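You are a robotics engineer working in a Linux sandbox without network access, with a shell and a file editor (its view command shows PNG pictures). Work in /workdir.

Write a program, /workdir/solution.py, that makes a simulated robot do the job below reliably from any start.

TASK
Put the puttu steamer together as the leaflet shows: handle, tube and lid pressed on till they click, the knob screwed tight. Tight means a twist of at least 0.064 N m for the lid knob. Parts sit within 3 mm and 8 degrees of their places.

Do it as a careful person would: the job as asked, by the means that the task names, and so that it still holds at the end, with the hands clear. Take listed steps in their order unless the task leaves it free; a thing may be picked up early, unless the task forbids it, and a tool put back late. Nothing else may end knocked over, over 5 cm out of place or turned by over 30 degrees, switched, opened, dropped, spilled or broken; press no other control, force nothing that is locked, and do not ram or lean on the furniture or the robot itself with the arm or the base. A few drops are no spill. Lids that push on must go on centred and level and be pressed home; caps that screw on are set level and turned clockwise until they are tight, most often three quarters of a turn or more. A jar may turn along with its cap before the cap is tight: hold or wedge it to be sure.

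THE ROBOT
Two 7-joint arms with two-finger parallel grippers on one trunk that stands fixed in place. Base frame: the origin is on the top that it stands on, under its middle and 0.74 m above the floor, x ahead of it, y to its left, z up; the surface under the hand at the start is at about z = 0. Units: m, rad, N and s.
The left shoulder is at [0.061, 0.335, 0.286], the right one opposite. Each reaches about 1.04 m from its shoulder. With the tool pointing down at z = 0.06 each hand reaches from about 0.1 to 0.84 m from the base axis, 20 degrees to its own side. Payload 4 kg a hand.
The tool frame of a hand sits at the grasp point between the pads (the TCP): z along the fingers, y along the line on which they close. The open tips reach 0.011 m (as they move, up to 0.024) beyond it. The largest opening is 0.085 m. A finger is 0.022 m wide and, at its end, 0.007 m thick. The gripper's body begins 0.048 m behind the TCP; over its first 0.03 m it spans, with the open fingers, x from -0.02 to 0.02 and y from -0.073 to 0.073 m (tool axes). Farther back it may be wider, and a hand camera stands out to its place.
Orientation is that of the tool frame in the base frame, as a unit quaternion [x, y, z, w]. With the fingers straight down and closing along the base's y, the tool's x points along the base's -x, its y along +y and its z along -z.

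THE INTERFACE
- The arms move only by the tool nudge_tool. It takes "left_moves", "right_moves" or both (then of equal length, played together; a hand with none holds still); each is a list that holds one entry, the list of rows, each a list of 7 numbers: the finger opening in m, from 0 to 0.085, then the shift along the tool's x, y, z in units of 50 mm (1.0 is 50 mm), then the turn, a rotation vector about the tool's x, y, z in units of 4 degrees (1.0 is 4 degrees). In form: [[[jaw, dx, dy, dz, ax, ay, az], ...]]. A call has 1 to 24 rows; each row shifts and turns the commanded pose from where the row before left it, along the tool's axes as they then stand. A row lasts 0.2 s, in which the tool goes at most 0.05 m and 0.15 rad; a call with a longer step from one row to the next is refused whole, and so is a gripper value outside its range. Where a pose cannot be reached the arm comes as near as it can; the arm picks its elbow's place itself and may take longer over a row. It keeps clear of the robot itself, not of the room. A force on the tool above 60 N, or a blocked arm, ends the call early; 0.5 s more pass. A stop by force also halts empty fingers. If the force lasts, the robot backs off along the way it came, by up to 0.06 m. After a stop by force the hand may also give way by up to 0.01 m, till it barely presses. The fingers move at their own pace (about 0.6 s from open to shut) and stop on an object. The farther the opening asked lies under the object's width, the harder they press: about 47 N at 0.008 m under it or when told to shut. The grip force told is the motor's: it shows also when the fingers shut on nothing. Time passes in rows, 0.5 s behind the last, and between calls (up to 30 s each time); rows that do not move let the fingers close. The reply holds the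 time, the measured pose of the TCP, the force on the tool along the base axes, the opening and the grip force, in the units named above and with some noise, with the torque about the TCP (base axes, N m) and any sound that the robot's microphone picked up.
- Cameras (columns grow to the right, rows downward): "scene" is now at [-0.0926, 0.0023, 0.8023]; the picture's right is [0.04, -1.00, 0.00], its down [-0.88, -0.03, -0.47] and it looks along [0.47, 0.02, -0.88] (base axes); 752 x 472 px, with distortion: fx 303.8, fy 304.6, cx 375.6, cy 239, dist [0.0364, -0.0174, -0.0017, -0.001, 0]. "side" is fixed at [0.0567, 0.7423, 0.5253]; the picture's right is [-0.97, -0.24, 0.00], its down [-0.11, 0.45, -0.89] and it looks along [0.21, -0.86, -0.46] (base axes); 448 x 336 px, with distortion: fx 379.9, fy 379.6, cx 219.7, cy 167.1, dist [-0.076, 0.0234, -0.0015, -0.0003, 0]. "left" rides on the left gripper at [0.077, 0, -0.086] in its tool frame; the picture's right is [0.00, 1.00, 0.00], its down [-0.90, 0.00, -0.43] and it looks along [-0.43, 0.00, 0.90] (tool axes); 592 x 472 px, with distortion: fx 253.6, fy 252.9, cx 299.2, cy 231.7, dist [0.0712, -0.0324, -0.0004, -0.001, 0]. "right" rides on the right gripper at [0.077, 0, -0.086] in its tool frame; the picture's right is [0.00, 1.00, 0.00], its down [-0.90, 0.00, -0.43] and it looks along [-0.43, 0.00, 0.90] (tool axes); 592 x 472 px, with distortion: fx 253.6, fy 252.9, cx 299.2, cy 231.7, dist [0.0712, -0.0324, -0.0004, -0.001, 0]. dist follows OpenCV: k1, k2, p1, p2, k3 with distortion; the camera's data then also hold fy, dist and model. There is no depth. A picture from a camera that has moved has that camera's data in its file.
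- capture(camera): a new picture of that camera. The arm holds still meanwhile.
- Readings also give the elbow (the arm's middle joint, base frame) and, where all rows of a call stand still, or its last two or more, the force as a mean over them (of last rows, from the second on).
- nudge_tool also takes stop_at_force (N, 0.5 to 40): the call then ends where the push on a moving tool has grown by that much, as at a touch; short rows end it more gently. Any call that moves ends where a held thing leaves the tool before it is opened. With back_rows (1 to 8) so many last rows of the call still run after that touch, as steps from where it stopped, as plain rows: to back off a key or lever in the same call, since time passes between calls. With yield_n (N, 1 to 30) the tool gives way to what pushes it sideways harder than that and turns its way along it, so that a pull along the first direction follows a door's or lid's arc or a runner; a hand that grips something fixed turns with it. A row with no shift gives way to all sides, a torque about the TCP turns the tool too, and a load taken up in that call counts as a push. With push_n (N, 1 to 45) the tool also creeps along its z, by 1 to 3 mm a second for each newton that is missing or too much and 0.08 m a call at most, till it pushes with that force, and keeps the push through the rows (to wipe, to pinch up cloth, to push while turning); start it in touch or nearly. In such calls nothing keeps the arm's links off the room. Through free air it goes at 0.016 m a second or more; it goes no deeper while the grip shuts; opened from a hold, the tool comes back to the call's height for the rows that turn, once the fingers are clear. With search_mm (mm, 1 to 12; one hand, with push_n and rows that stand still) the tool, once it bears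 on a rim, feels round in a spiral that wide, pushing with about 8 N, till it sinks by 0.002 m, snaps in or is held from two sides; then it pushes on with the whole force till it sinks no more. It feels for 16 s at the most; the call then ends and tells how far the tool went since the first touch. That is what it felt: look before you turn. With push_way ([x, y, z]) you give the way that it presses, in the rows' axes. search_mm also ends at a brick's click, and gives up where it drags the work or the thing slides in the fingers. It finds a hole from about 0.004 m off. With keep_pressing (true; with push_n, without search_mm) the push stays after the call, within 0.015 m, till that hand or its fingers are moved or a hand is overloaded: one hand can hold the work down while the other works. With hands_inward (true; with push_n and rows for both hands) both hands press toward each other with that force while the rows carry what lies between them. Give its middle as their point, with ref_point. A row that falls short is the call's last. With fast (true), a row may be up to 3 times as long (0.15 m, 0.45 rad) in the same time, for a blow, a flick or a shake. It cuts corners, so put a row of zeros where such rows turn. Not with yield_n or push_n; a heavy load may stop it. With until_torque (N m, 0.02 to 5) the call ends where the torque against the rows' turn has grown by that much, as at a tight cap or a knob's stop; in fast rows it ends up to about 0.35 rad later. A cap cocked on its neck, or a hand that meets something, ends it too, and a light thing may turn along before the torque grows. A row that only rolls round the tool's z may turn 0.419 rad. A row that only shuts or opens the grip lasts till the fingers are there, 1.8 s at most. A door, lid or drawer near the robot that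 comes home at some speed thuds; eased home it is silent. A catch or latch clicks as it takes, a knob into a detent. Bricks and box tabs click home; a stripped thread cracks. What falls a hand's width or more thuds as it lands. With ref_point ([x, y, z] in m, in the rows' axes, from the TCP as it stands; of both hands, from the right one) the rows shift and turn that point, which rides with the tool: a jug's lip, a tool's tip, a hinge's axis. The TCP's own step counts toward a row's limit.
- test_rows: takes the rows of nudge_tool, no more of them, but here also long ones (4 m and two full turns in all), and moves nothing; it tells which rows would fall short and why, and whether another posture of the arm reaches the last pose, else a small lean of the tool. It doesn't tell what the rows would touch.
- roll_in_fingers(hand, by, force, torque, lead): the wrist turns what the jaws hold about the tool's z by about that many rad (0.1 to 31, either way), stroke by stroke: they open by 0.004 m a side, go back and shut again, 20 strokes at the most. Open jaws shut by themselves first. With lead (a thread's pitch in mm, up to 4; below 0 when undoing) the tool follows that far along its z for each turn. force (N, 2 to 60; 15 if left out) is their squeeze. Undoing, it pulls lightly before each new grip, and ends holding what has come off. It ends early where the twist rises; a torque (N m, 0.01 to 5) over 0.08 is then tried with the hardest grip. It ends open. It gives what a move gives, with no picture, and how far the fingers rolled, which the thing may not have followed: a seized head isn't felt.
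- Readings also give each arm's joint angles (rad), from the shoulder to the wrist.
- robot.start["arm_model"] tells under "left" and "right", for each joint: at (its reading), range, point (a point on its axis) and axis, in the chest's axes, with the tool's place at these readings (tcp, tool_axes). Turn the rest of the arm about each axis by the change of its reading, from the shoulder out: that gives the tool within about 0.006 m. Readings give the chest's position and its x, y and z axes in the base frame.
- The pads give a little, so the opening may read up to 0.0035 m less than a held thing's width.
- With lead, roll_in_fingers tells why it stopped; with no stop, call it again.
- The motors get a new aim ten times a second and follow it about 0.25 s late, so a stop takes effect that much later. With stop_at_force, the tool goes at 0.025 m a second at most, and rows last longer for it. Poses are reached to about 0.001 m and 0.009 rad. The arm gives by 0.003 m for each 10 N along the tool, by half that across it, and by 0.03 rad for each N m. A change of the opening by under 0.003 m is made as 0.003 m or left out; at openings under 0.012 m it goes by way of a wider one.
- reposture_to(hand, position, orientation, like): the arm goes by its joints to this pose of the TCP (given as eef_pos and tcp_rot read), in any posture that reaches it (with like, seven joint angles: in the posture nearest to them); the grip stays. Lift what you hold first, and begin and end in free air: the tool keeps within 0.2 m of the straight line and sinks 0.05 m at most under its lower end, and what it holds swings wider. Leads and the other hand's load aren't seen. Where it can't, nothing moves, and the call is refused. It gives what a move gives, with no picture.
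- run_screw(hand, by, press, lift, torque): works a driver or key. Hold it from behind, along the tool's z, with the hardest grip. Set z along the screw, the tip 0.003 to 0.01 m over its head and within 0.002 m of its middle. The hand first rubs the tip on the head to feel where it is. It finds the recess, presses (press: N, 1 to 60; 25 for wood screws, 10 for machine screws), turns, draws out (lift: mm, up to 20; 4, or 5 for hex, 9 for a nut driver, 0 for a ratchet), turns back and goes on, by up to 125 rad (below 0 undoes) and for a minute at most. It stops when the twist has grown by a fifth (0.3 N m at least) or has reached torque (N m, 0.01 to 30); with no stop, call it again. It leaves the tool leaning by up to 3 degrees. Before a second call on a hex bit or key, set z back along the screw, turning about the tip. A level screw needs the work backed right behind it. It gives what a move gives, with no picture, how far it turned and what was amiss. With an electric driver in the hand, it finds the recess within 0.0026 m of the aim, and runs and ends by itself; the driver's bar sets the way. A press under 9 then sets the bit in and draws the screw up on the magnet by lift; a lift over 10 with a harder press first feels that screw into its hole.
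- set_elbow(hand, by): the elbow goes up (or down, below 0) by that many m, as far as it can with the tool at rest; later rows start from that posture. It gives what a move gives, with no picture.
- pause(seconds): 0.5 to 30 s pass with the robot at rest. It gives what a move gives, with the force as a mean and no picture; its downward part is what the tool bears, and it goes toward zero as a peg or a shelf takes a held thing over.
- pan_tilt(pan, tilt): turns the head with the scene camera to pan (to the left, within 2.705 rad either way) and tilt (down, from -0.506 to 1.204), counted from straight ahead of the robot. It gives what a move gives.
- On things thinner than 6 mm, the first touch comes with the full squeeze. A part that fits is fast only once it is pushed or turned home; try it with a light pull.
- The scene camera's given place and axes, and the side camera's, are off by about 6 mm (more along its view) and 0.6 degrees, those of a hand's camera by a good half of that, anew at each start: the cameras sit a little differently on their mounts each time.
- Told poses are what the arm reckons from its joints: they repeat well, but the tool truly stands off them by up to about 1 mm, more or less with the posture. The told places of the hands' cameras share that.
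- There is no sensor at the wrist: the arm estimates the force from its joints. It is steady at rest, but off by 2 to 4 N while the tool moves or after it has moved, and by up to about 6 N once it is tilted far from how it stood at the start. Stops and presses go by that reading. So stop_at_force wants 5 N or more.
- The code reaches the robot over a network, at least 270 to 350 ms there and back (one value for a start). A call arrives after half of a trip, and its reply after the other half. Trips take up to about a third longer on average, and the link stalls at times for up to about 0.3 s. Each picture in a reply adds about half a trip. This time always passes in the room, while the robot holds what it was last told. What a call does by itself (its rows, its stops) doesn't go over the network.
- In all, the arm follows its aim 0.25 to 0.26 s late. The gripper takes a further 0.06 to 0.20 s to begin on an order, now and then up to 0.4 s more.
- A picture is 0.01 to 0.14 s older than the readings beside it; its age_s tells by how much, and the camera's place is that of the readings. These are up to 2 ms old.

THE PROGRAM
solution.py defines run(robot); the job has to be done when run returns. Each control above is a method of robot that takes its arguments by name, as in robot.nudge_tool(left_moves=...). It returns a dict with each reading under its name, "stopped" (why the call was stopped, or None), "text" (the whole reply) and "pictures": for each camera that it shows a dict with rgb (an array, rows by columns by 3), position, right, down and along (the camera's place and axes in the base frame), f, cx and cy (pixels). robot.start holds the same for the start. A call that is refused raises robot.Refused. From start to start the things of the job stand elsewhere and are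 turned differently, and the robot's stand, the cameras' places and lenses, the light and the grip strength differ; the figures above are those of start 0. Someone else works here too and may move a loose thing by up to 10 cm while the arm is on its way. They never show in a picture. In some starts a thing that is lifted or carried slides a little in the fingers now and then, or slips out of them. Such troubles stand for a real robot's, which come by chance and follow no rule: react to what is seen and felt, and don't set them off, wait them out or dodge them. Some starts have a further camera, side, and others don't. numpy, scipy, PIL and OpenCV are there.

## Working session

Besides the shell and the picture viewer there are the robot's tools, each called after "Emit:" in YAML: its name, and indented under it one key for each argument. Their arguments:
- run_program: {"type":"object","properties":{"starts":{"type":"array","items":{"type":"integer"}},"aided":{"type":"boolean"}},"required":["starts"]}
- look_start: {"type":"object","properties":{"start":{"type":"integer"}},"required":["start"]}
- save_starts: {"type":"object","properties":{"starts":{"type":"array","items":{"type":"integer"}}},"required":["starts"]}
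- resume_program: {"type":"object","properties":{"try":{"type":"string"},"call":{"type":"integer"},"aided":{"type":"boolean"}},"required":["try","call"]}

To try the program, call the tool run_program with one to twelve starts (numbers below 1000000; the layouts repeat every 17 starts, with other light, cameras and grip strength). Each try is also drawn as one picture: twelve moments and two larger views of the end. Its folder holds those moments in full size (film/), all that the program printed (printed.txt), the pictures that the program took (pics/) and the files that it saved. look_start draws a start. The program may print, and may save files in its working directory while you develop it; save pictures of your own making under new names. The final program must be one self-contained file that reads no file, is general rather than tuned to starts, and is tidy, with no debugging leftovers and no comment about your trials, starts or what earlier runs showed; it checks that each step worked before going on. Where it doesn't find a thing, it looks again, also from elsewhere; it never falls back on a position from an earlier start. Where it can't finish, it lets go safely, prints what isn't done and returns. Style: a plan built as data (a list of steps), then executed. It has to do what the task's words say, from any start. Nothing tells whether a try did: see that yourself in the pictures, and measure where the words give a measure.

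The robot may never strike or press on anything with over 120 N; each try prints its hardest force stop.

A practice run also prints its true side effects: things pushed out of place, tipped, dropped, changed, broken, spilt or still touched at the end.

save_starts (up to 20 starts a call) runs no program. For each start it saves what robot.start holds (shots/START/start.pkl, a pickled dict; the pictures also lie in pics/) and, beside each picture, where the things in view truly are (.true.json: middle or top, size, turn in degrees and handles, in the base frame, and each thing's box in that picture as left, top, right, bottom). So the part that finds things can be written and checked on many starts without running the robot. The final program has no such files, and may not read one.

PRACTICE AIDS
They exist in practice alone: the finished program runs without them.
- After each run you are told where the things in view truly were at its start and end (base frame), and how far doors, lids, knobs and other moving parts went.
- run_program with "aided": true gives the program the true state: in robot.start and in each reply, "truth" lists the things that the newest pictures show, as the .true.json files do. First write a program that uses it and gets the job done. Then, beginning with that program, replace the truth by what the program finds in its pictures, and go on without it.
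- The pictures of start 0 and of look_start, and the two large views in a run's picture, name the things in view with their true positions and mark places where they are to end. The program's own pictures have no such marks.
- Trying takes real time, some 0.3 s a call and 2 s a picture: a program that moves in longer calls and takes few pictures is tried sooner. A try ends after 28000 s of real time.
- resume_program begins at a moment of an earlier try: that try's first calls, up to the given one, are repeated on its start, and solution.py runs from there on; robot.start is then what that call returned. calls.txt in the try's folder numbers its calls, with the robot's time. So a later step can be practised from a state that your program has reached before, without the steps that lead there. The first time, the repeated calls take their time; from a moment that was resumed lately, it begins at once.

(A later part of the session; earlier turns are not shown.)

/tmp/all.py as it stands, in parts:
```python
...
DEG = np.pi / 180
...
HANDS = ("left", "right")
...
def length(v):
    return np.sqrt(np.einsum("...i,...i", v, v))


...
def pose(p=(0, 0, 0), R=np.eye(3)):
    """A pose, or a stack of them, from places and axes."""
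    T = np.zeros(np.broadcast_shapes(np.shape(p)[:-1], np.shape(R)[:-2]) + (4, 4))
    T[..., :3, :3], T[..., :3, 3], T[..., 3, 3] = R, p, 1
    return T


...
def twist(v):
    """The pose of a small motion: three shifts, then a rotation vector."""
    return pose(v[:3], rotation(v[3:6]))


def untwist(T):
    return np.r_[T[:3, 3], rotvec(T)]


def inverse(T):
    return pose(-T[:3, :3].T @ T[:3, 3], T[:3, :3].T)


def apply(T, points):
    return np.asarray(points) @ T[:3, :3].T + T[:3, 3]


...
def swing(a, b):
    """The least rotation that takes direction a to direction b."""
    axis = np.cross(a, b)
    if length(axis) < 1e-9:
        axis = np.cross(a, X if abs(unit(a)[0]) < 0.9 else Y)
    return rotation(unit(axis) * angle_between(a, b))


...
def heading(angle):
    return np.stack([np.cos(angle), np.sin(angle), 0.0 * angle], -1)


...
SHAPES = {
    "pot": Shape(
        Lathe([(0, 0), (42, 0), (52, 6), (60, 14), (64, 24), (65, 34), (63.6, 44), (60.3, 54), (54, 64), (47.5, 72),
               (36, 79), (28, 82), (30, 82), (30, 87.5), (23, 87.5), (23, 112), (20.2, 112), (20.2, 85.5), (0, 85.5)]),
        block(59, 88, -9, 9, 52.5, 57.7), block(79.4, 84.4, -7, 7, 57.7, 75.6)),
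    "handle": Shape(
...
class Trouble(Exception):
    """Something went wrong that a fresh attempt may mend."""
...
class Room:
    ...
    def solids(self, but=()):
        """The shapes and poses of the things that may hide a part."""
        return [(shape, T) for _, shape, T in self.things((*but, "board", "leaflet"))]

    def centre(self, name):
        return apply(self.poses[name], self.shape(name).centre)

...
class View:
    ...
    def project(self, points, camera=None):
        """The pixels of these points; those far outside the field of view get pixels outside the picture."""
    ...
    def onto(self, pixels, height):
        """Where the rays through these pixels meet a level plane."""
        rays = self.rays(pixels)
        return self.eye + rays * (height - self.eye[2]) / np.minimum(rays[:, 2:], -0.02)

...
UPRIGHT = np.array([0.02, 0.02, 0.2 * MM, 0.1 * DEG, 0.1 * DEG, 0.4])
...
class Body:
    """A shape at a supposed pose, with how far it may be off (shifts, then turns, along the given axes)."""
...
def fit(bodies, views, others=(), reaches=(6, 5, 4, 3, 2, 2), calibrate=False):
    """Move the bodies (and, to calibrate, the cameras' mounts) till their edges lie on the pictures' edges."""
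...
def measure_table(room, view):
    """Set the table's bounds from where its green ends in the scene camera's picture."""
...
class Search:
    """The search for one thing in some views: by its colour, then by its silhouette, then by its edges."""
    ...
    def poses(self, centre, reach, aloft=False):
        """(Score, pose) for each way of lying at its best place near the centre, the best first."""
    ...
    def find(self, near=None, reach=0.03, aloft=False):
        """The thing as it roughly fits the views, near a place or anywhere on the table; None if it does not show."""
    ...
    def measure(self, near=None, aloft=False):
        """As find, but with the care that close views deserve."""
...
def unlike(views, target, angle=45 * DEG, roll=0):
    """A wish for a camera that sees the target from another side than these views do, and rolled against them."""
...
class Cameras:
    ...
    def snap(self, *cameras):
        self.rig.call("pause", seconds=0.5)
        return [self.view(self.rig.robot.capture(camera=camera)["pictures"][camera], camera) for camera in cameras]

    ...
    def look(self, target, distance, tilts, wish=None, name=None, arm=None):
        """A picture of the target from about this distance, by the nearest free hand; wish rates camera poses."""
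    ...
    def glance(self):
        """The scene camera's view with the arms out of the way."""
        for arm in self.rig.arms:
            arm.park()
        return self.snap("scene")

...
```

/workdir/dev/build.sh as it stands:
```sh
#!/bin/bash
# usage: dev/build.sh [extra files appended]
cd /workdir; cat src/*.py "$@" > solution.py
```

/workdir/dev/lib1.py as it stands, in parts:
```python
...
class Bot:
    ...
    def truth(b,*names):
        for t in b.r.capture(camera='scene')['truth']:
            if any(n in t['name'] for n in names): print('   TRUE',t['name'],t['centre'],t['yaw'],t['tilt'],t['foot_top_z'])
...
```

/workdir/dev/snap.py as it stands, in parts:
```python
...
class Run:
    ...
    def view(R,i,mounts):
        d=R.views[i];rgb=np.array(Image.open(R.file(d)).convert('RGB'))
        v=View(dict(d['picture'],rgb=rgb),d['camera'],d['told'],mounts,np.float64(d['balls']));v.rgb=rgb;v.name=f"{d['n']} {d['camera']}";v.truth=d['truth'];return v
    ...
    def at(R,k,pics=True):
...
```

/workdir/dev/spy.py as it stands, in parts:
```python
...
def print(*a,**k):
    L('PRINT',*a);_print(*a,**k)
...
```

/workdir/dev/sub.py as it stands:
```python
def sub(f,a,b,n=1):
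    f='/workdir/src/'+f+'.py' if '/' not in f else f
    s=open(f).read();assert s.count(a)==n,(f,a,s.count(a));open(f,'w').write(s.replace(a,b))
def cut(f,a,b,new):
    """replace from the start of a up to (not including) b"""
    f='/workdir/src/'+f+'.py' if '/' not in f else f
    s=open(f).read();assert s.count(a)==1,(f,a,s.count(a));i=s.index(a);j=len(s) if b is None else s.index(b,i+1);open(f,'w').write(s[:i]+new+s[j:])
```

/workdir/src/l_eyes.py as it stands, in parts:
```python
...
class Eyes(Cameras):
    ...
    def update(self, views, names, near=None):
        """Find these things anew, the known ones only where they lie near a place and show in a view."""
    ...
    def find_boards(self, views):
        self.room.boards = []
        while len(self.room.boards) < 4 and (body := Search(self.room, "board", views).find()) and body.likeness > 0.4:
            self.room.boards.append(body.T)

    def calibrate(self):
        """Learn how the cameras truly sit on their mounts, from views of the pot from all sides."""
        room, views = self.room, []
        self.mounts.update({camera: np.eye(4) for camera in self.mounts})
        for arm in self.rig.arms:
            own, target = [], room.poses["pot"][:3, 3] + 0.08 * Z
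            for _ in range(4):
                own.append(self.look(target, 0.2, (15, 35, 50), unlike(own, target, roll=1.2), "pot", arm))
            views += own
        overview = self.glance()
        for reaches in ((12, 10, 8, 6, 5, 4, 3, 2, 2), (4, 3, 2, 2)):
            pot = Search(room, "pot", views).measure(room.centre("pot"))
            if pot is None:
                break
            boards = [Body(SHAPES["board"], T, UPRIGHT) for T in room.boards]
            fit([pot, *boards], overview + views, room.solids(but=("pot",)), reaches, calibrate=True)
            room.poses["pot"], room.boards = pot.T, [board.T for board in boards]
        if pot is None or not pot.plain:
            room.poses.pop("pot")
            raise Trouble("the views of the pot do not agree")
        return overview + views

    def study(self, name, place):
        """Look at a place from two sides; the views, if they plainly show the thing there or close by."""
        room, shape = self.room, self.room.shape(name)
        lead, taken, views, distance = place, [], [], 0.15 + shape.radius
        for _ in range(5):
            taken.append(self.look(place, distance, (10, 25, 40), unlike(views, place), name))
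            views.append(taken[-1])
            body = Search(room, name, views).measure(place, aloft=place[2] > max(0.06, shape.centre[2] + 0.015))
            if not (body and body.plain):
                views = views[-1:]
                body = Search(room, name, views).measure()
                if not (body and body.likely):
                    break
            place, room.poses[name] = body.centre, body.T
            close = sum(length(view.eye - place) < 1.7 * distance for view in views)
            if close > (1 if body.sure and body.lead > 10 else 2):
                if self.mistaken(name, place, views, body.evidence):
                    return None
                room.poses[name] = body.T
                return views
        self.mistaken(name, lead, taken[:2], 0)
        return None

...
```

View /tmp/m.png

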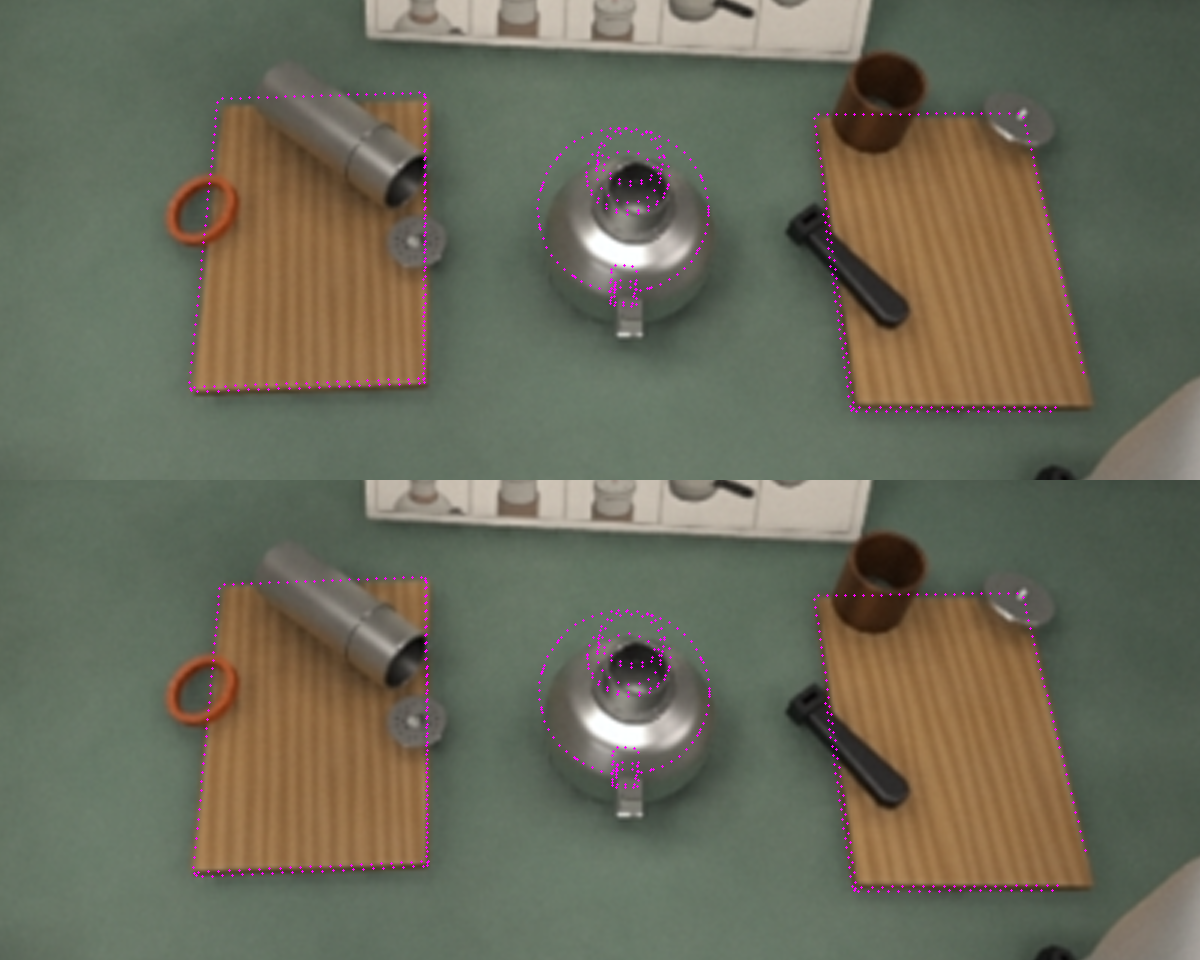

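```bash
cd /workdir && export OMP_NUM_THREADS=1 OPENBLAS_NUM_THREADS=1; PYTHONPATH=dev python - <<'EOF'
from sub import *
cut('src/l_eyes.py','    def calibrate(self):','    def study(self','''    def calibrate(self):
        """Learn how the cameras truly sit on their mounts, from views of the pot from all sides."""
        views = []
        for arm in self.rig.arms:
            own, target = [], self.room.poses["pot"][:3, 3] + 0.08 * Z
            for _ in range(4):
                own.append(self.look(target, 0.2, (15, 35, 50), unlike(own, target, roll=1.2), "pot", arm))
            views += own
        overview = self.glance()
        if not self.adjust(overview, views):
            self.mounts.update({camera: np.eye(4) for camera in self.mounts})
            self.room.poses.pop("pot")
            raise Trouble("the views of the pot do not agree")
        return overview + views

    def adjust(self, overview, views):
        """Fit the cameras' mounts to the pot and the boards; tells whether the hands' views then agree on the pot."""
        room, others = self.room, self.room.solids(but=("pot",))
        for reaches in ((12, 10, 8, 6, 5, 4, 3, 2, 2), (6, 5, 4, 3, 2, 2)):
            pot = Search(room, "pot", views).measure(room.centre("pot"))
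            if pot is None:
                return False
            room.poses["pot"] = pot.T
            self.line_up(overview[0])
            self.find_boards(overview)
            boards = [Body(SHAPES["board"], T, UPRIGHT) for T in room.boards]
            fit([pot, *boards], overview + views, others, reaches, calibrate=True)
            room.poses["pot"] = pot.T
        fit([pot], views, others, (2,))
        return pot.plain

    def line_up(self, view):
        """Turn the mount of this view's camera so that the pot shows where it is known to stand."""
        seen = Search(self.room, "pot", [view]).find(self.room.centre("pot"), 0.05)
        if seen and seen.likely:
            shown, known = (apply(inverse(view.pose) @ T, 0.08 * Z) for T in (seen.T, self.room.poses["pot"]))
            self.mounts[view.camera] = self.mounts[view.camera] @ pose(R=swing(shown, known))

''')
EOF
sed -n '/def calibrate/,/def study/p' src/l_eyes.py | tail -5; dev/build.sh
cat > dev/caltest.py <<'EOF'
"""Survey + calibration offline with fresh mount errors: caltest.py SCALE folder..."""
exec(open('/workdir/dev/snap.py').read())
scale=float(sys.argv[1]);U=np.r_[[1e3]*3,[1/DEG]*3]
for f in sys.argv[2:]:
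    R=Run(f);ks=[k for k,s in enumerate(R.snaps) if s['what']=='measure' and s['extra'][0]=='pot' and len(s['extra'][1][1])==8]
    k=ks[-1] if f!='042_start76' else ks[0];idx=R.snaps[k]['extra'][1][1];est=R.snaps[min(k+3,len(R.snaps)-1)]['mounts']
    j,s,_=R.at(0,False);room=j.room;rng=np.random.default_rng(sum(map(ord,f)))
    sd={'scene':np.array([6,6,10,.6,.6,.6]),'left':np.array([3.3,3.3,6,.35,.35,.35])};sd['right']=sd['left']
    errs={c:twist(rng.normal(0,sd[c])*scale/U) for c in sd}
    def V(i):
        v=R.view(i,j.eyes.mounts)
        if scale: v.told=v.told@est[v.camera]@inverse(errs[v.camera])
        return v
    t0=time.process_time();first=[V(2),V(0),V(1)];measure_table(room,first[0]);j.eyes.update(first,('leaflet','pot','tube'));j.eyes.find_boards(first)
    overview=[V(idx[-1]+1)];views=[V(i) for i in idx];note=''
    if not {'leaflet','pot'}<=set(room.poses):
        note='resurvey';j.eyes.update(overview,('leaflet','pot','tube'));j.eyes.find_boards(overview)
    t=overview[0].truth['pot'];c=np.array(t['centre'])-0.0115*heading(t['yaw']*DEG)
    if 'pot' not in room.poses: print(f,'NO POT');continue
    e0=(room.poses['pot'][:2,3]-c[:2])*1e3
    ok=j.eyes.adjust(overview,views);T=room.poses['pot']
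    pts=np.array([(0.2,0.4,0),(0.45,0.4,0),(0.2,-0.4,0),(0.45,-0.4,0)]);v=overview[0]
    true=R.view(idx[-1]+1,est);se=length(v.onto(true.project(pts),0)-pts).max()*1e3
    d={c:untwist(inverse(errs[c] if scale else est[c])@j.eyes.mounts[c])*U for c in HANDS}
    print(f,ok,note,'e0',e0.round(),'e',((T[:2,3]-c[:2])*1e3).round(1),'yaw%.1f'%(((np.arctan2(T[1,0],T[0,0])/DEG-t['yaw']+180)%360)-180),'scene%.0f'%se,'boards',len(room.boards),
          'hands %.1fmm %.2fdeg'%(max(length(x[:3]) for x in d.values()),max(length(x[3:]) for x in d.values())),'cpu%.0f'%(time.process_time()-t0),flush=True)
EOF
head -12 dev/data.py | cut -c1-200
(python dev/caltest.py 0 042_start76 042_start70 042_start72 & python dev/caltest.py 0 042_start73 042_start74 040_start64; wait)
```

```text
        if seen and seen.likely:
            shown, known = (apply(inverse(view.pose) @ T, 0.08 * Z) for T in (seen.T, self.room.poses["pot"]))
            self.mounts[view.camera] = self.mounts[view.camera] @ pose(R=swing(shown, known))

    def study(self, name, place):
import sys,glob,pickle,json,time,types
src=''.join(open(f).read() for f in sorted(glob.glob('/workdir/src/*.py')))
open('/tmp/all.py','w').write(src);exec(compile(src,'/tmp/all.py','exec'))
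sys.path.insert(0,'/workdir/dev');from sheet import sheet,label
np.set_printoptions(precision=2,suppress=True,linewidth=200)
KEY={'pot':'puttu pot','handle':'pot handle','ring':'gasket ring','disc':'steam disc','tube':'puttu tube','sleeve':'wooden grip sleeve','lid':'tube lid','knob':'lid knob','leaflet':'puttu steamer leaf
class Data:
    def __init__(d,folder,pat='[0-9]*.pkl'):
        d.n=int(folder.split('start')[-1]);d.start=pickle.load(open(f'/workdir/shots/{d.n%17}/start.pkl','rb'))
        d.room=Room();d.rig=Rig(types.SimpleNamespace(start=d.start),d.room);d.eyes=Eyes(d.rig);d.views=[]
        for f in sorted(glob.glob(f'{folder}/{pat}')):
            r=pickle.load(open(f,'rb'));d.rig.readings.update(r['state']);
042_start76 True  e0 [0. 2.] e [ 0.2 -0.4] yaw0.0 scene33 boards 2 hands 0.6mm 0.17deg cpu39
042_start73 True  e0 [-3.  1.] e [0.7 0.1] yaw-0.1 scene0 boards 2 hands 0.1mm 0.02deg cpu40
042_start70 True  e0 [12. -6.] e [0.6 0.4] yaw-0.3 scene0 boards 2 hands 0.0mm 0.01deg cpu38
042_start74 True  e0 [4. 3.] e [-0.2 -0.5] yaw-0.1 scene0 boards 2 hands 0.1mm 0.02deg cpu38
042_start72 True  e0 [1. 3.] e [-0.  -0.6] yaw-0.1 scene0 boards 2 hands 0.0mm 0.02deg cpu38
040_start64 True  e0 [8. 3.] e [-0.2 -0.1] yaw-0.3 scene0 boards 2 hands 0.1mm 0.03deg cpu37
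```

```bash
cd /workdir && export OMP_NUM_THREADS=1 OPENBLAS_NUM_THREADS=1; nohup python dev/caltest.py 2 $(cd runs; ls -d 037_* 034_* 033_* | tr '\n' ' ') > /tmp/cal2.txt 2>&1 &
cd /workdir/runs/041_start73; ls pics/*.png | xargs -n1 basename | sed 's/.png//' | awk -F_ '$1>70 && $1<620' | tr '\n' ' '; echo; awk '{print $4}' calls.txt | head -600 | uniq -c | awk '{printf "%s%s ", substr($2,1,1), ($1>1?$1:"")}' | cut -c1-100
```

```text
078_left 088_left 092_left 099_right 104_right 117_left 133_left 134_right 138_left 139_right 155_right 159_left 162_left 163_right 170_left 171_right 176_left 177_right 185_right 196_left 219_left 227_left 230_left 233_left 240_left 250_left 260_left 266_left 269_left 272_left 276_left 280_left 289_right 300_left 319_left 324_left 327_left 330_left 334_scene 338_left 342_left 348_left 363_left 364_right 367_left 368_right 380_right 384_left 387_left 388_right 392_left 393_right 400_left 401_right 408_left 411_left 417_left 420_left 428_left 432_left 443_left 454_right 479_left 483_left 486_left 491_left 500_right 509_right 515_left 518_left 519_right 523_left 524_right 528_left 529_right 536_left 541_left 544_left 547_left 550_left 553_left 562_right 571_right 575_left 578_left 579_right 583_left 584_right 588_left 589_right 596_right 610_left 613_left 618_left 
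p p c p c3 r4 p c r3 p c r3 p c r p c r6 p c r3 p c r4 p c r2 p c r3 p c n r2 n p c n6 r p c r p c r
```

View /workdir/runs/041_start73/film.png

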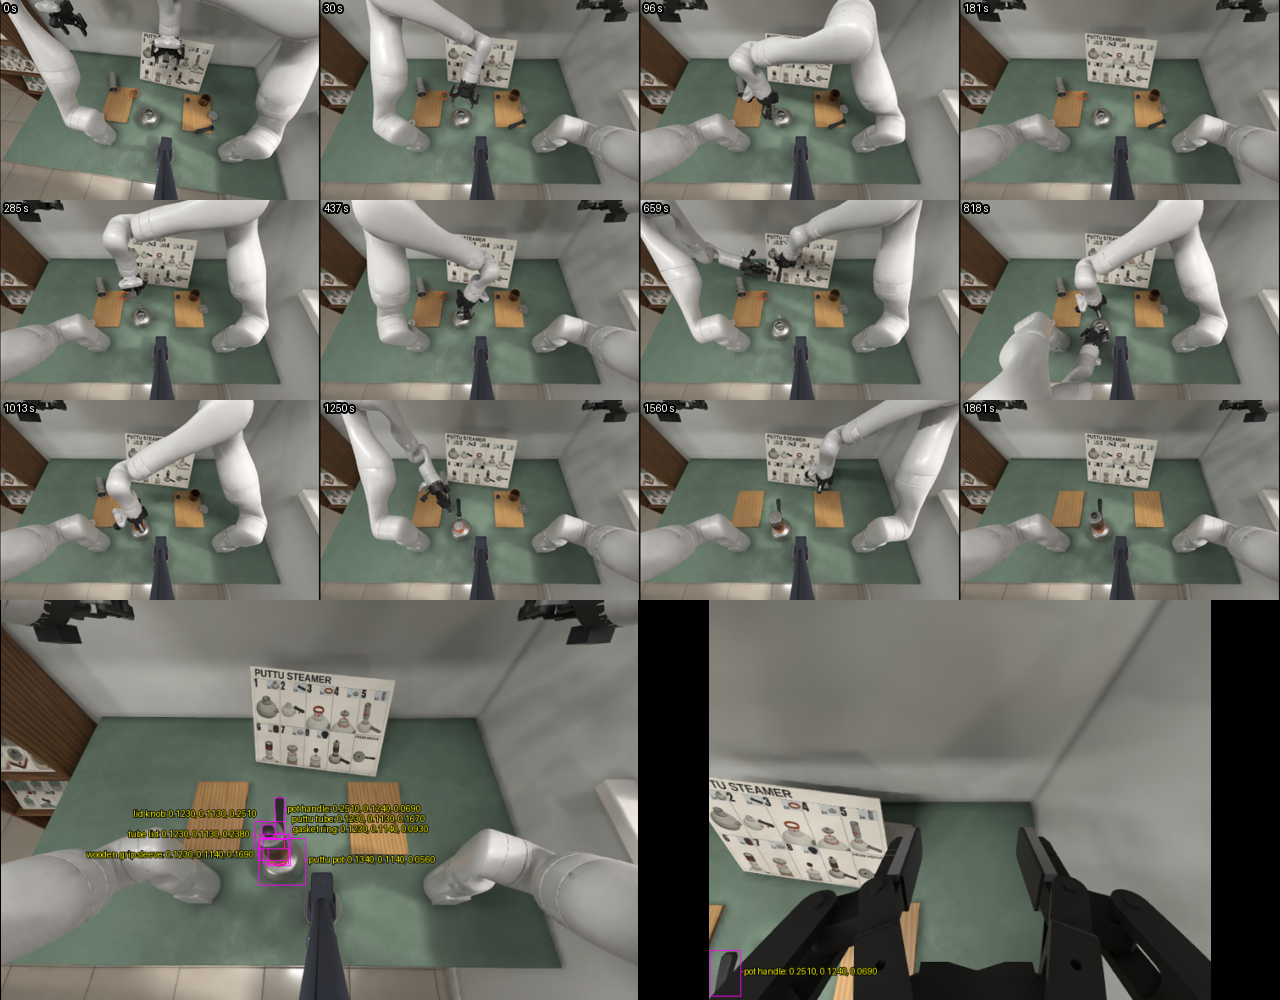

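```bash
cd /workdir; cat /tmp/cal2.txt; ls; wc -l src/*.py; ls tries 2>/dev/null | tail -20
```

```text
Traceback (most recent call last):
  File "/workdir/dev/caltest.py", line 14, in <module>
    t0=time.process_time();first=[V(2),V(0),V(1)];measure_table(room,first[0]);j.eyes.update(first,('leaflet','pot','tube'));j.eyes.find_boards(first)
                                  ~^^^
  File "/workdir/dev/caltest.py", line 11, in V
    v=R.view(i,j.eyes.mounts)
  File "<string>", line 8, in view
  File "<string>", line 13, in file
IndexError: list index out of range
dev
pics
runs
shots
solution.py
src
start0
   112 src/a_head.py
   205 src/b_solids.py
   103 src/c_parts.py
    80 src/d_kin.py
    83 src/e_hand.py
   105 src/f_room.py
   307 src/g_arm.py
   123 src/h_view.py
   145 src/i_fit.py
   200 src/j_search.py
    85 src/k_look.py
   239 src/l_eyes.py
   193 src/m_hands.py
   361 src/n_job.py
    52 src/o_plan.py
  2393 total
```

```bash
cd /workdir; cat src/n_job.py src/o_plan.py
```

```text
# ---------------------------------------------------------------- the job's steps

class Job:
    """The steps of putting the steamer together; each checks its own result and raises Trouble otherwise."""

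    FORCES = (12, 20, 28, 36, 45)
    PROBES = ((0, 0), (1.2, 0), (-1.2, 0), (0, 1.2), (0, -1.2), (2.4, 0), (-2.4, 0))
    STROKE, THREAD = 2.35, 8 * np.pi
    # Both are far over the 0.064 N m asked for, since the wrist's reading wanders by more than that.
    FIRM_TWIST, LEAST_TWIST = 0.35, 0.2

    def __init__(self, robot):
        self.room = Room()
        self.rig = Rig(robot, self.room)
        self.eyes = Eyes(self.rig)
        self.hands = Hands(self.rig, self.eyes)
        self.first_views = [self.eyes.view(robot.start["pictures"][hand], hand) for hand in HANDS]
        self.restless, self.calibrated = set(), False
        self.sounds = {}

    holder = property(lambda self: next((arm for arm in self.rig.arms if arm.load), None))

    def clicked(self, name):
        """Whether a part was heard to click home, and not to pop off since."""
        heard = re.findall("snap|click|pop", " ".join(self.sounds.get(name, ())))
        return bool(heard) and heard[-1] != "pop"

    def survey(self):
        """Measure the table and find the large things on it."""
        self.rig.call("pan_tilt", pan=0.0, tilt=1.1)
        views = self.eyes.snap("scene") + self.first_views if self.first_views else self.eyes.glance()
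        self.first_views = []
        measure_table(self.room, views[0])
        self.eyes.update(views, ("leaflet", "pot", "tube"))
        self.eyes.find_boards(views)
        if not {"leaflet", "pot"} <= set(self.room.poses):
            raise Trouble("the pot or the leaflet does not show")
        self.restless = {name for name in self.room.poses if name in ROUND and self.eyes.stirs(name, views[0])}

    def calibrate(self):
        if "pot" not in self.room.poses:
            self.survey()
        views = self.eyes.calibrate()
        self.calibrated = True
        measure_table(self.room, views[0])
        self.eyes.find_boards(views)
        self.eyes.update(views, [name for name in THINGS if name != "pot"])

    def secure(self, name):
        """Stand a part up on the bare table if it rocks or rolls where it lies."""
        if not self.holder:
            if name not in self.restless or name not in self.room.poses:
                return
            self.eyes.spot(name, self.eyes.look(self.room.centre(name), 0.22, (10, 25), name=name))
        target = self.hands.free_spot(name, self.holder.side if self.holder else np.sign(self.room.centre(name)[1]))
        self.hands.set_down(self.holder or self.hands.fetch(name, target, []), target)
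        self.restless.remove(name)

    def roomy_turn(self):
        """The least turn of the pot after which its handle will crowd neither the robot nor the other things."""
        room, angles = self.room, np.arange(-180, 180, 5) * DEG
        taken = np.vstack([self.rig.fixed, *(room.dots(name) for name in room.poses if name not in ("pot", "handle"))])
        taken = taken[taken[:, 2] < 0.2] * (1, 1, 0, 1)
        handles = room.poses["pot"] @ np.array([turn(Z, angle) for angle in angles])
        handles = carried(handles, beads((0.085, 0, 0, 0.012), (0.175, 0, 0, 0.012), 5))
        cramped = 0.045 - apart(handles, taken).min(1)
        behind = 0.17 - handles[:, -1, 0]
        return angles[np.argmin(np.maximum(cramped, 0) / 0.01 + np.maximum(behind, 0) / 0.04 + abs(angles))]

    def make_room(self):
        """Turn the pot on the spot, if its handle would otherwise be in the way."""
        for _ in range(5):
            angle, pot = np.clip(self.roomy_turn(), -50 * DEG, 50 * DEG), self.room.poses["pot"]
            if abs(angle) < 12 * DEG or not self.move_steamer("neck", pot @ turn(Z, angle) @ inverse(pot)):
                return

    def move_steamer(self, hold, onward):
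        """Slide the steamer on the table by this motion; tells whether a hand could."""
        if option := self.hold_on(hold, self.rig.arms, onward):
            with self.holding(option):
                option.arm.move(onward @ option.arm.aimed)
                self.room.poses["pot"] = onward @ self.room.poses["pot"]
            self.eyes.locate("pot")
        return bool(option)

    def roomy_shifts(self, name):
        """The short slides that take the steamer away from a part and into nothing else, the best first."""
        room, shifts = self.room, 0.06 * heading(np.arange(24) * 15 * DEG)
        ways = carried(pose(np.linspace(0, shifts, 4).reshape(-1, 3)), room.dots("pot")[::5])
        clear = np.minimum(room.clearance(ways, ("pot",), -1), apart(ways, self.rig.fixed)).min(1).reshape(4, -1)
        merit = clear[-1] + shifts @ unit(room.poses["pot"][:3, 3] - room.centre(name))
        return [shifts[k] for k in np.argsort(-merit) if clear[:, k].min() > min(clear[0, k], 0.015) - MM]

    def clear_around(self, name):
        """Move what crowds a part most: slide the steamer away, or set another part aside."""
        room = self.room
        gaps = {other: shape.distance(apply(inverse(T), room.dots(name)[:, :3])).min() - 0.03 * (other == "pot")
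                for other, shape, T in room.things(but=(name, "board", "leaflet"))}
        for other in sorted((other for other in gaps if gaps[other] < 0.08), key=gaps.get):
            if other != "pot":
                with contextlib.suppress(Crowded):
                    views = self.eyes.locate(other)
                    self.hands.put_aside(self.hands.fetch(other, self.hands.free_spot(other, 0), views))
                    return
            elif any(self.move_steamer(HOLDS[name], pose(shift)) for shift in self.roomy_shifts(name)[:6]):
                return

    def pick_up(self, name, target, views):
        """Fetch a part; the pot is held if the handle has to come off its tab, where it would jam."""
        on_tab = name == "handle" and length((self.room.poses[name] - self.room.seat(name, 0))[:2, 3]) < 0.015
        try:
            with self.holding(on_tab and self.hold_on("neck", self.rig.arms)):
                return self.hands.fetch(name, target, views)
        except Crowded:
            self.clear_around(name)
            raise

    def put_on(self, name):
        """Fetch a part and slide it onto its seat."""
        room, seat = self.room, SEATS[name]
        if self.holder and self.holder.load.name != name:
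            self.hands.put_aside(self.holder)
        views = [] if self.holder or name in room.mounted else self.eyes.locate(name)
        if name in room.mounted:
            return
        target = Target(room.seat(name, seat.loose + 3 * MM) @ spins(name), seat.entry - seat.loose + 0.04)
        option = self.hands.bring(self.holder or self.pick_up(name, target, views), target)
        arm = option.arm
        arm.claim = arm.sweep(arm.q, option.stages, np.vstack([arm.bulk(), hand_balls(option.grasp.opening)]))
        self.eyes.watch_seat(arm)
        if name in CLICKING:
            self.rig.sounds = self.sounds[name] = []
        try:
            self.slide_on(arm)
        except Trouble:  # a part that has gone on is let go, since it might lift the steamer with it
            if not arm.load or arm.held[2, 3] > seat.entry - 3 * MM:
                raise
        room.mount(name, inverse(room.poses["pot"]) @ arm.held)
        arm.release(option.grasp.opening)
        arm.withdraw()
        if not self.eyes.inspect(name, self.eyes.snap(*HANDS)):
            raise Trouble(f"the {name} did not stay on")

    def over_seat(self, arm, height):
        """The tool's pose that holds its part upright on the line of its seat, at this height."""
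        T = self.room.seat(arm.load.name, height)
        if arm.load.name in ROUND:
            T[:3, :3] = swing(arm.held[:3, 2], Z) @ arm.held[:3, :3]
        return T @ inverse(arm.load.place)

    def engage(self, arm, aside=(0, 0), searching=False):
        """Aim the held part at its seat, or so many mm aside, and lower it a little way on; else lift it and tell."""
        name, seat = arm.load.name, SEATS[arm.load.name]
        engaged = max(seat.entry - 5 * MM, seat.loose)
        passed = (seat.entry + engaged) / 2 + seat.give
        aside = self.room.poses["pot"][:3, :2] @ aside * MM
        if gap(arm.tool, self.over_seat(arm, seat.entry))[1] > 15 * DEG:
            raise Trouble(f"the {name} has turned in the fingers")
        arm.move(self.over_seat(arm, seat.entry + 6 * MM), 0.01)
        self.eyes.gauge(arm, self.eyes.snap(*HANDS))
        arm.place(shifted(self.over_seat(arm, seat.entry + 3 * MM), aside))
        arm.feel(shifted(self.over_seat(arm, engaged), aside), force=5)
        if searching and arm.held[2, 3] > passed:
            arm.push(9, search_mm=3)
            arm.ease()
        with contextlib.suppress(Trouble):
            self.eyes.gauge(arm, self.eyes.snap(*HANDS))
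        x, y, z = (inverse(self.room.seat(name, 0)) @ arm.held)[:3, 3]
        if np.hypot(x, y) < (2 if name == "ring" else 6) * MM and z < passed:
            return True
        arm.move(shifted(arm.aimed, 0.014 * Z))
        if name == "ring" and apply(arm.grasp.tool, fingertip(arm.width) * Z)[2] < 0:
            raise Misheld("the fingertips stand out under the ring")
        return False

    def find_way_on(self, arm):
        """Engage the held part; if it keeps meeting the rim, feel for the way. Tells whether it went on."""
        if arm.load.name == "handle":  # a search would tip the pot
            return any(self.engage(arm, aside) for aside in self.PROBES)
        if any(self.engage(arm) for _ in range(2)):
            return True
        with self.holding(self.hold_on(HOLDS[arm.load.name], [arm.other])):
            return any(self.engage(arm, searching=True) for _ in range(2))

    def slide_on(self, arm):
        """Lower the held part onto its seat; the tube and the lid are pressed on in the same grip."""
        name, seat = arm.load.name, SEATS[arm.load.name]
        if not self.find_way_on(arm):
            raise Trouble(f"the {name} does not go on")
        if arm.held[2, 3] > seat.loose + 8 * MM:
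            arm.feel(shifted(arm.aimed, (seat.loose + 3 * MM - arm.held[2, 3]) * Z), 0.003, 8)
        if seat.entry - 5 * MM > seat.loose:
            arm.feel(shifted(arm.aimed, (seat.loose - arm.held[2, 3] - (name != "handle") * 3 * MM) * Z))
        if name in ("tube", "lid"):
            self.push_till_click(arm, name)

    def push_till_click(self, arm, name, way=0.04):
        """Press down ever harder till the part clicks or the fingers have slid down by this way."""
        lowest = arm.tool[2, 3] - way
        for force in self.FORCES:
            if self.clicked(name) or arm.tool[2, 3] < lowest:
                return
            arm.push(force)
        if not self.clicked(name) and arm.tool[2, 3] > lowest:  # a little harder than a push can be asked for
            arm.move(shifted(arm.aimed, -2 * MM * Z), 0.5 * MM, still=3)

    def press_home(self, name):
        """Press a part down: the ring till it lies on its ledge, the others till they click."""
        self.put_on(name)
        if self.clicked(name) and self.is_home(name):
            return
        if name in CLICKING:
            self.rig.sounds = self.sounds.setdefault(name, [])
        if name in ("tube", "lid") and not self.clicked(name):
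            self.lift_and_press(name)
        if not self.clicked(name):
            self.press_on_top(name)
        if name in CLICKING and not self.clicked(name):
            if name == "handle":  # it also fits its tab upside down, so it is to be measured and set on anew
                self.room.loosen(name)
            raise Trouble(f"the {name} has not clicked")
        self.check_home(name)

    def lift_and_press(self, name):
        """Grip a part from above, lift it a little and press it on afresh."""
        grasp = next(grasp for grasp in grasps(name) if grasp.tool[2, 2] < -0.99)
        with self.working(name, grasp) as arm:
            self.hands.close_on(arm, grasp, self.from_above(arm, name, grasp, self.height(name)) @ inverse(grasp.tool))
            arm.move(shifted(arm.aimed, 5 * MM * Z))
            self.push_till_click(arm, name)

    def press_on_top(self, name):
        """Press a part down with the fingertips."""
        opening, top = PRESSES[name]
        grasp = Grasp(0, pose((top + fingertip(opening)) * Z, frame(-Z, X)), opening, opening)
        with self.working(name, grasp, "neck" if name == "handle" else None) as arm:
            tool = self.from_above(arm, name, grasp, self.height(name))
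            arm.place(shifted(tool, 0.012 * Z))
            if name == "ring":
                arm.feel(self.from_above(arm, name, grasp, SEATS[name].home - 0.012), 0.002, 28)
            else:
                arm.feel(shifted(tool, -0.006 * Z))
                self.push_till_click(arm, name, way=7 * MM)

    def from_above(self, arm, name, grasp, height):
        """The pose of an upright grasp on a part at this height on its seat, with the hand turned as it now is."""
        return pose(self.room.seat(name, height)[:3, 3] + grasp.tool[:3, 3], frame(-Z, arm.tool[:3, 0]))

    def height(self, name):
        return self.room.mounted[name][2, 3]

    def is_home(self, name):
        return self.height(name) < SEATS[name].home + MM

    def check_home(self, name):
        if not (self.eyes.inspect(name) and self.is_home(name)):
            raise Trouble(f"the {name} is not home")

    def screw_tight(self, name):
        """Turn the knob down its stud till it stalls, pressing so that the lid stays on; the other hand holds the tube."""
        self.put_on(name)
        self.press_home("lid")
        grasp, total, stalls = grasps(name)[0], 0, 0
        with self.working(name, grasp, "stack") as arm:
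            arm.centre_wrist()
            tool = self.from_above(arm, name, grasp, SEATS[name].home) @ turn(Z, -self.STROKE / 2)
            self.hands.close_on(arm, grasp, tool @ inverse(grasp.tool))
            while stalls < 3 and total < 1.6 * self.THREAD and self.clicked("lid"):
                if total:
                    arm.release(grasp.opening)
                    arm.place(tool)
                    arm.grip(0)
                limit = self.FIRM_TWIST if total < self.THREAD + 2 else self.LEAST_TWIST
                stopped = arm.move(arm.aimed @ turn(Z, self.STROKE), push_n=8, until_torque=limit)
                angle = gap(tool, arm.tool)[1]
                total, stalls = total + angle, stalls + 1 if stopped and angle < 0.3 else 0
        self.check_home(name)
        if stalls < 3 or not self.clicked("lid"):
            raise Trouble(f"the {name} is not tight")

    @contextlib.contextmanager
    def working(self, name, grasp, hold=None):
        """Bring a hand over a part of the steamer, which the other hand may hold meanwhile."""
        work, steady = self.share_out(name, grasp, hold)
        with self.holding(steady, pressing=hold == "neck"):
            work.arm.grip(grasp.opening)
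            self.hands.go([work])
            try:
                work.arm.move(work.stages[1])
                self.eyes.confirm("pot", self.eyes.snap(work.arm.hand))
                yield work.arm
            finally:
                work.arm.release(min(grasp.opening + 0.01, WIDEST))
                work.arm.withdraw()

    def share_out(self, name, grasp, hold):
        """The best option for the working hand and, if the steamer is to be held, one that suits it for the other."""
        tools = self.room.seat(name, self.height(name) + 3 * MM) @ SPINS @ grasp.tool
        pairs, opened, gripped = [], hand_balls(grasp.opening), ("pot",) if grasp.width < grasp.opening else ()
        for arm in self.rig.arms:
            for work in arm.options(grasp, tools, pose(0.05 * Z), gripped)[:12:3]:
                arm.claim = arm.sweep(work.q, work.stages, opened)
                if name == "knob":
                    arm.claim = np.vstack([arm.claim, *carried(tools[::2], opened)])
                steady = hold and self.hold_on(hold, [arm.other])
                arm.claim = None
                if steady or not hold:
                    pairs.append((work.cost + (steady.cost if hold else 0), work, steady))
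        if not pairs:
            raise Trouble("the hands cannot get at the steamer")
        return min(pairs, key=lambda pair: pair[0])[1:]

    def hold_on(self, hold, arms, onward=np.eye(4)):
        """The best option for one of these arms to hold the steamer and make a motion with it, or None."""
        for way in grasps(hold):
            tools = self.room.poses["pot"] @ spins(hold) @ way.tool
            if best := cheapest([option for arm in arms for option in arm.options(way, tools, onward, ("pot",))]):
                return best
        return None

    @contextlib.contextmanager
    def holding(self, option, pressing=False):
        """Hold the steamer meanwhile by this option, if any, and press it onto the table if asked."""
        if not option:
            yield
            return
        arm, grasp = option.arm, option.grasp._replace(tool=inverse(self.room.poses["pot"]) @ option.stages[2])
        arm.grip(grasp.opening)
        self.hands.go([option])
        arm.claim = arm.sweep(arm.q, option.stages, hand_balls(grasp.opening))
        try:
            arm.move(option.stages[1])
            self.eyes.confirm("pot", self.eyes.snap(arm.hand))
            self.hands.close_on(arm, grasp, self.room.poses["pot"])
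            if pressing:
                arm.push(40, keep_pressing=True)
            yield
        finally:
            arm.release(grasp.opening)
            arm.withdraw()

    def recover(self, afresh):
        """Get the hands into free air and see where the steamer now stands; to begin afresh, set a held part down."""
        for arm in self.rig.arms:
            arm.withdraw()
        if afresh:
            self.clear_hands()
        if self.calibrated:
            self.eyes.locate("pot")
            if not (self.holder or self.room.mounted):
                self.make_room()

    def clear_hands(self):
        for arm in self.rig.arms:
            arm.withdraw()
        if arm := self.holder:
            self.hands.put_aside(arm)
        for arm in self.rig.arms:
            arm.park()


# ---------------------------------------------------------------- the plan

Step = namedtuple("Step", "text action arguments", defaults=((),))

PLAN = [
    Step("survey the table", Job.survey),
    Step("keep the tube from rolling away", Job.secure, ("tube",)),
    Step("calibrate the cameras", Job.calibrate),
    Step("make room for the handle", Job.make_room),
    Step("set the handle on its tab", Job.put_on, ("handle",)),
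    Step("press the handle on till it clicks", Job.press_home, ("handle",)),
    Step("set the gasket on the neck", Job.put_on, ("ring",)),
    Step("push the gasket down onto its ledge", Job.press_home, ("ring",)),
    Step("lay the steam disc on the neck", Job.put_on, ("disc",)),
    Step("set the tube over the neck", Job.put_on, ("tube",)),
    Step("press the tube on till it clicks", Job.press_home, ("tube",)),
    Step("slide the sleeve onto the tube", Job.put_on, ("sleeve",)),
    Step("see that the tube is still home", Job.press_home, ("tube",)),
    Step("set the lid on the tube", Job.put_on, ("lid",)),
    Step("press the lid on till it clicks", Job.press_home, ("lid",)),
    Step("set the knob on its stud", Job.put_on, ("knob",)),
    Step("screw the knob tight", Job.screw_tight, ("knob",)),
    Step("take the hands clear", Job.clear_hands),
]
ATTEMPTS = 8


def carry_out(job, step):
    """Try a step till its own checks pass; tells whether they did."""
    misheld = False
    for attempt in range(ATTEMPTS):
        try:
            if attempt:
                job.recover(afresh=misheld or attempt % 3 == 0)
            step.action(job, *step.arguments)
            return True
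        except (Trouble, job.rig.robot.Refused) as trouble:
            print(f"{step.text}: {trouble}")
            misheld = isinstance(trouble, Misheld)
    return False


def run(robot):
    job = Job(robot)
    for number, step in enumerate(PLAN):
        if not carry_out(job, step):
            carry_out(job, PLAN[-1])
            print("Not done:", "; ".join(step.text for step in PLAN[number:-1] or PLAN[-1:]))
            return
    print("The steamer is put together.")
```

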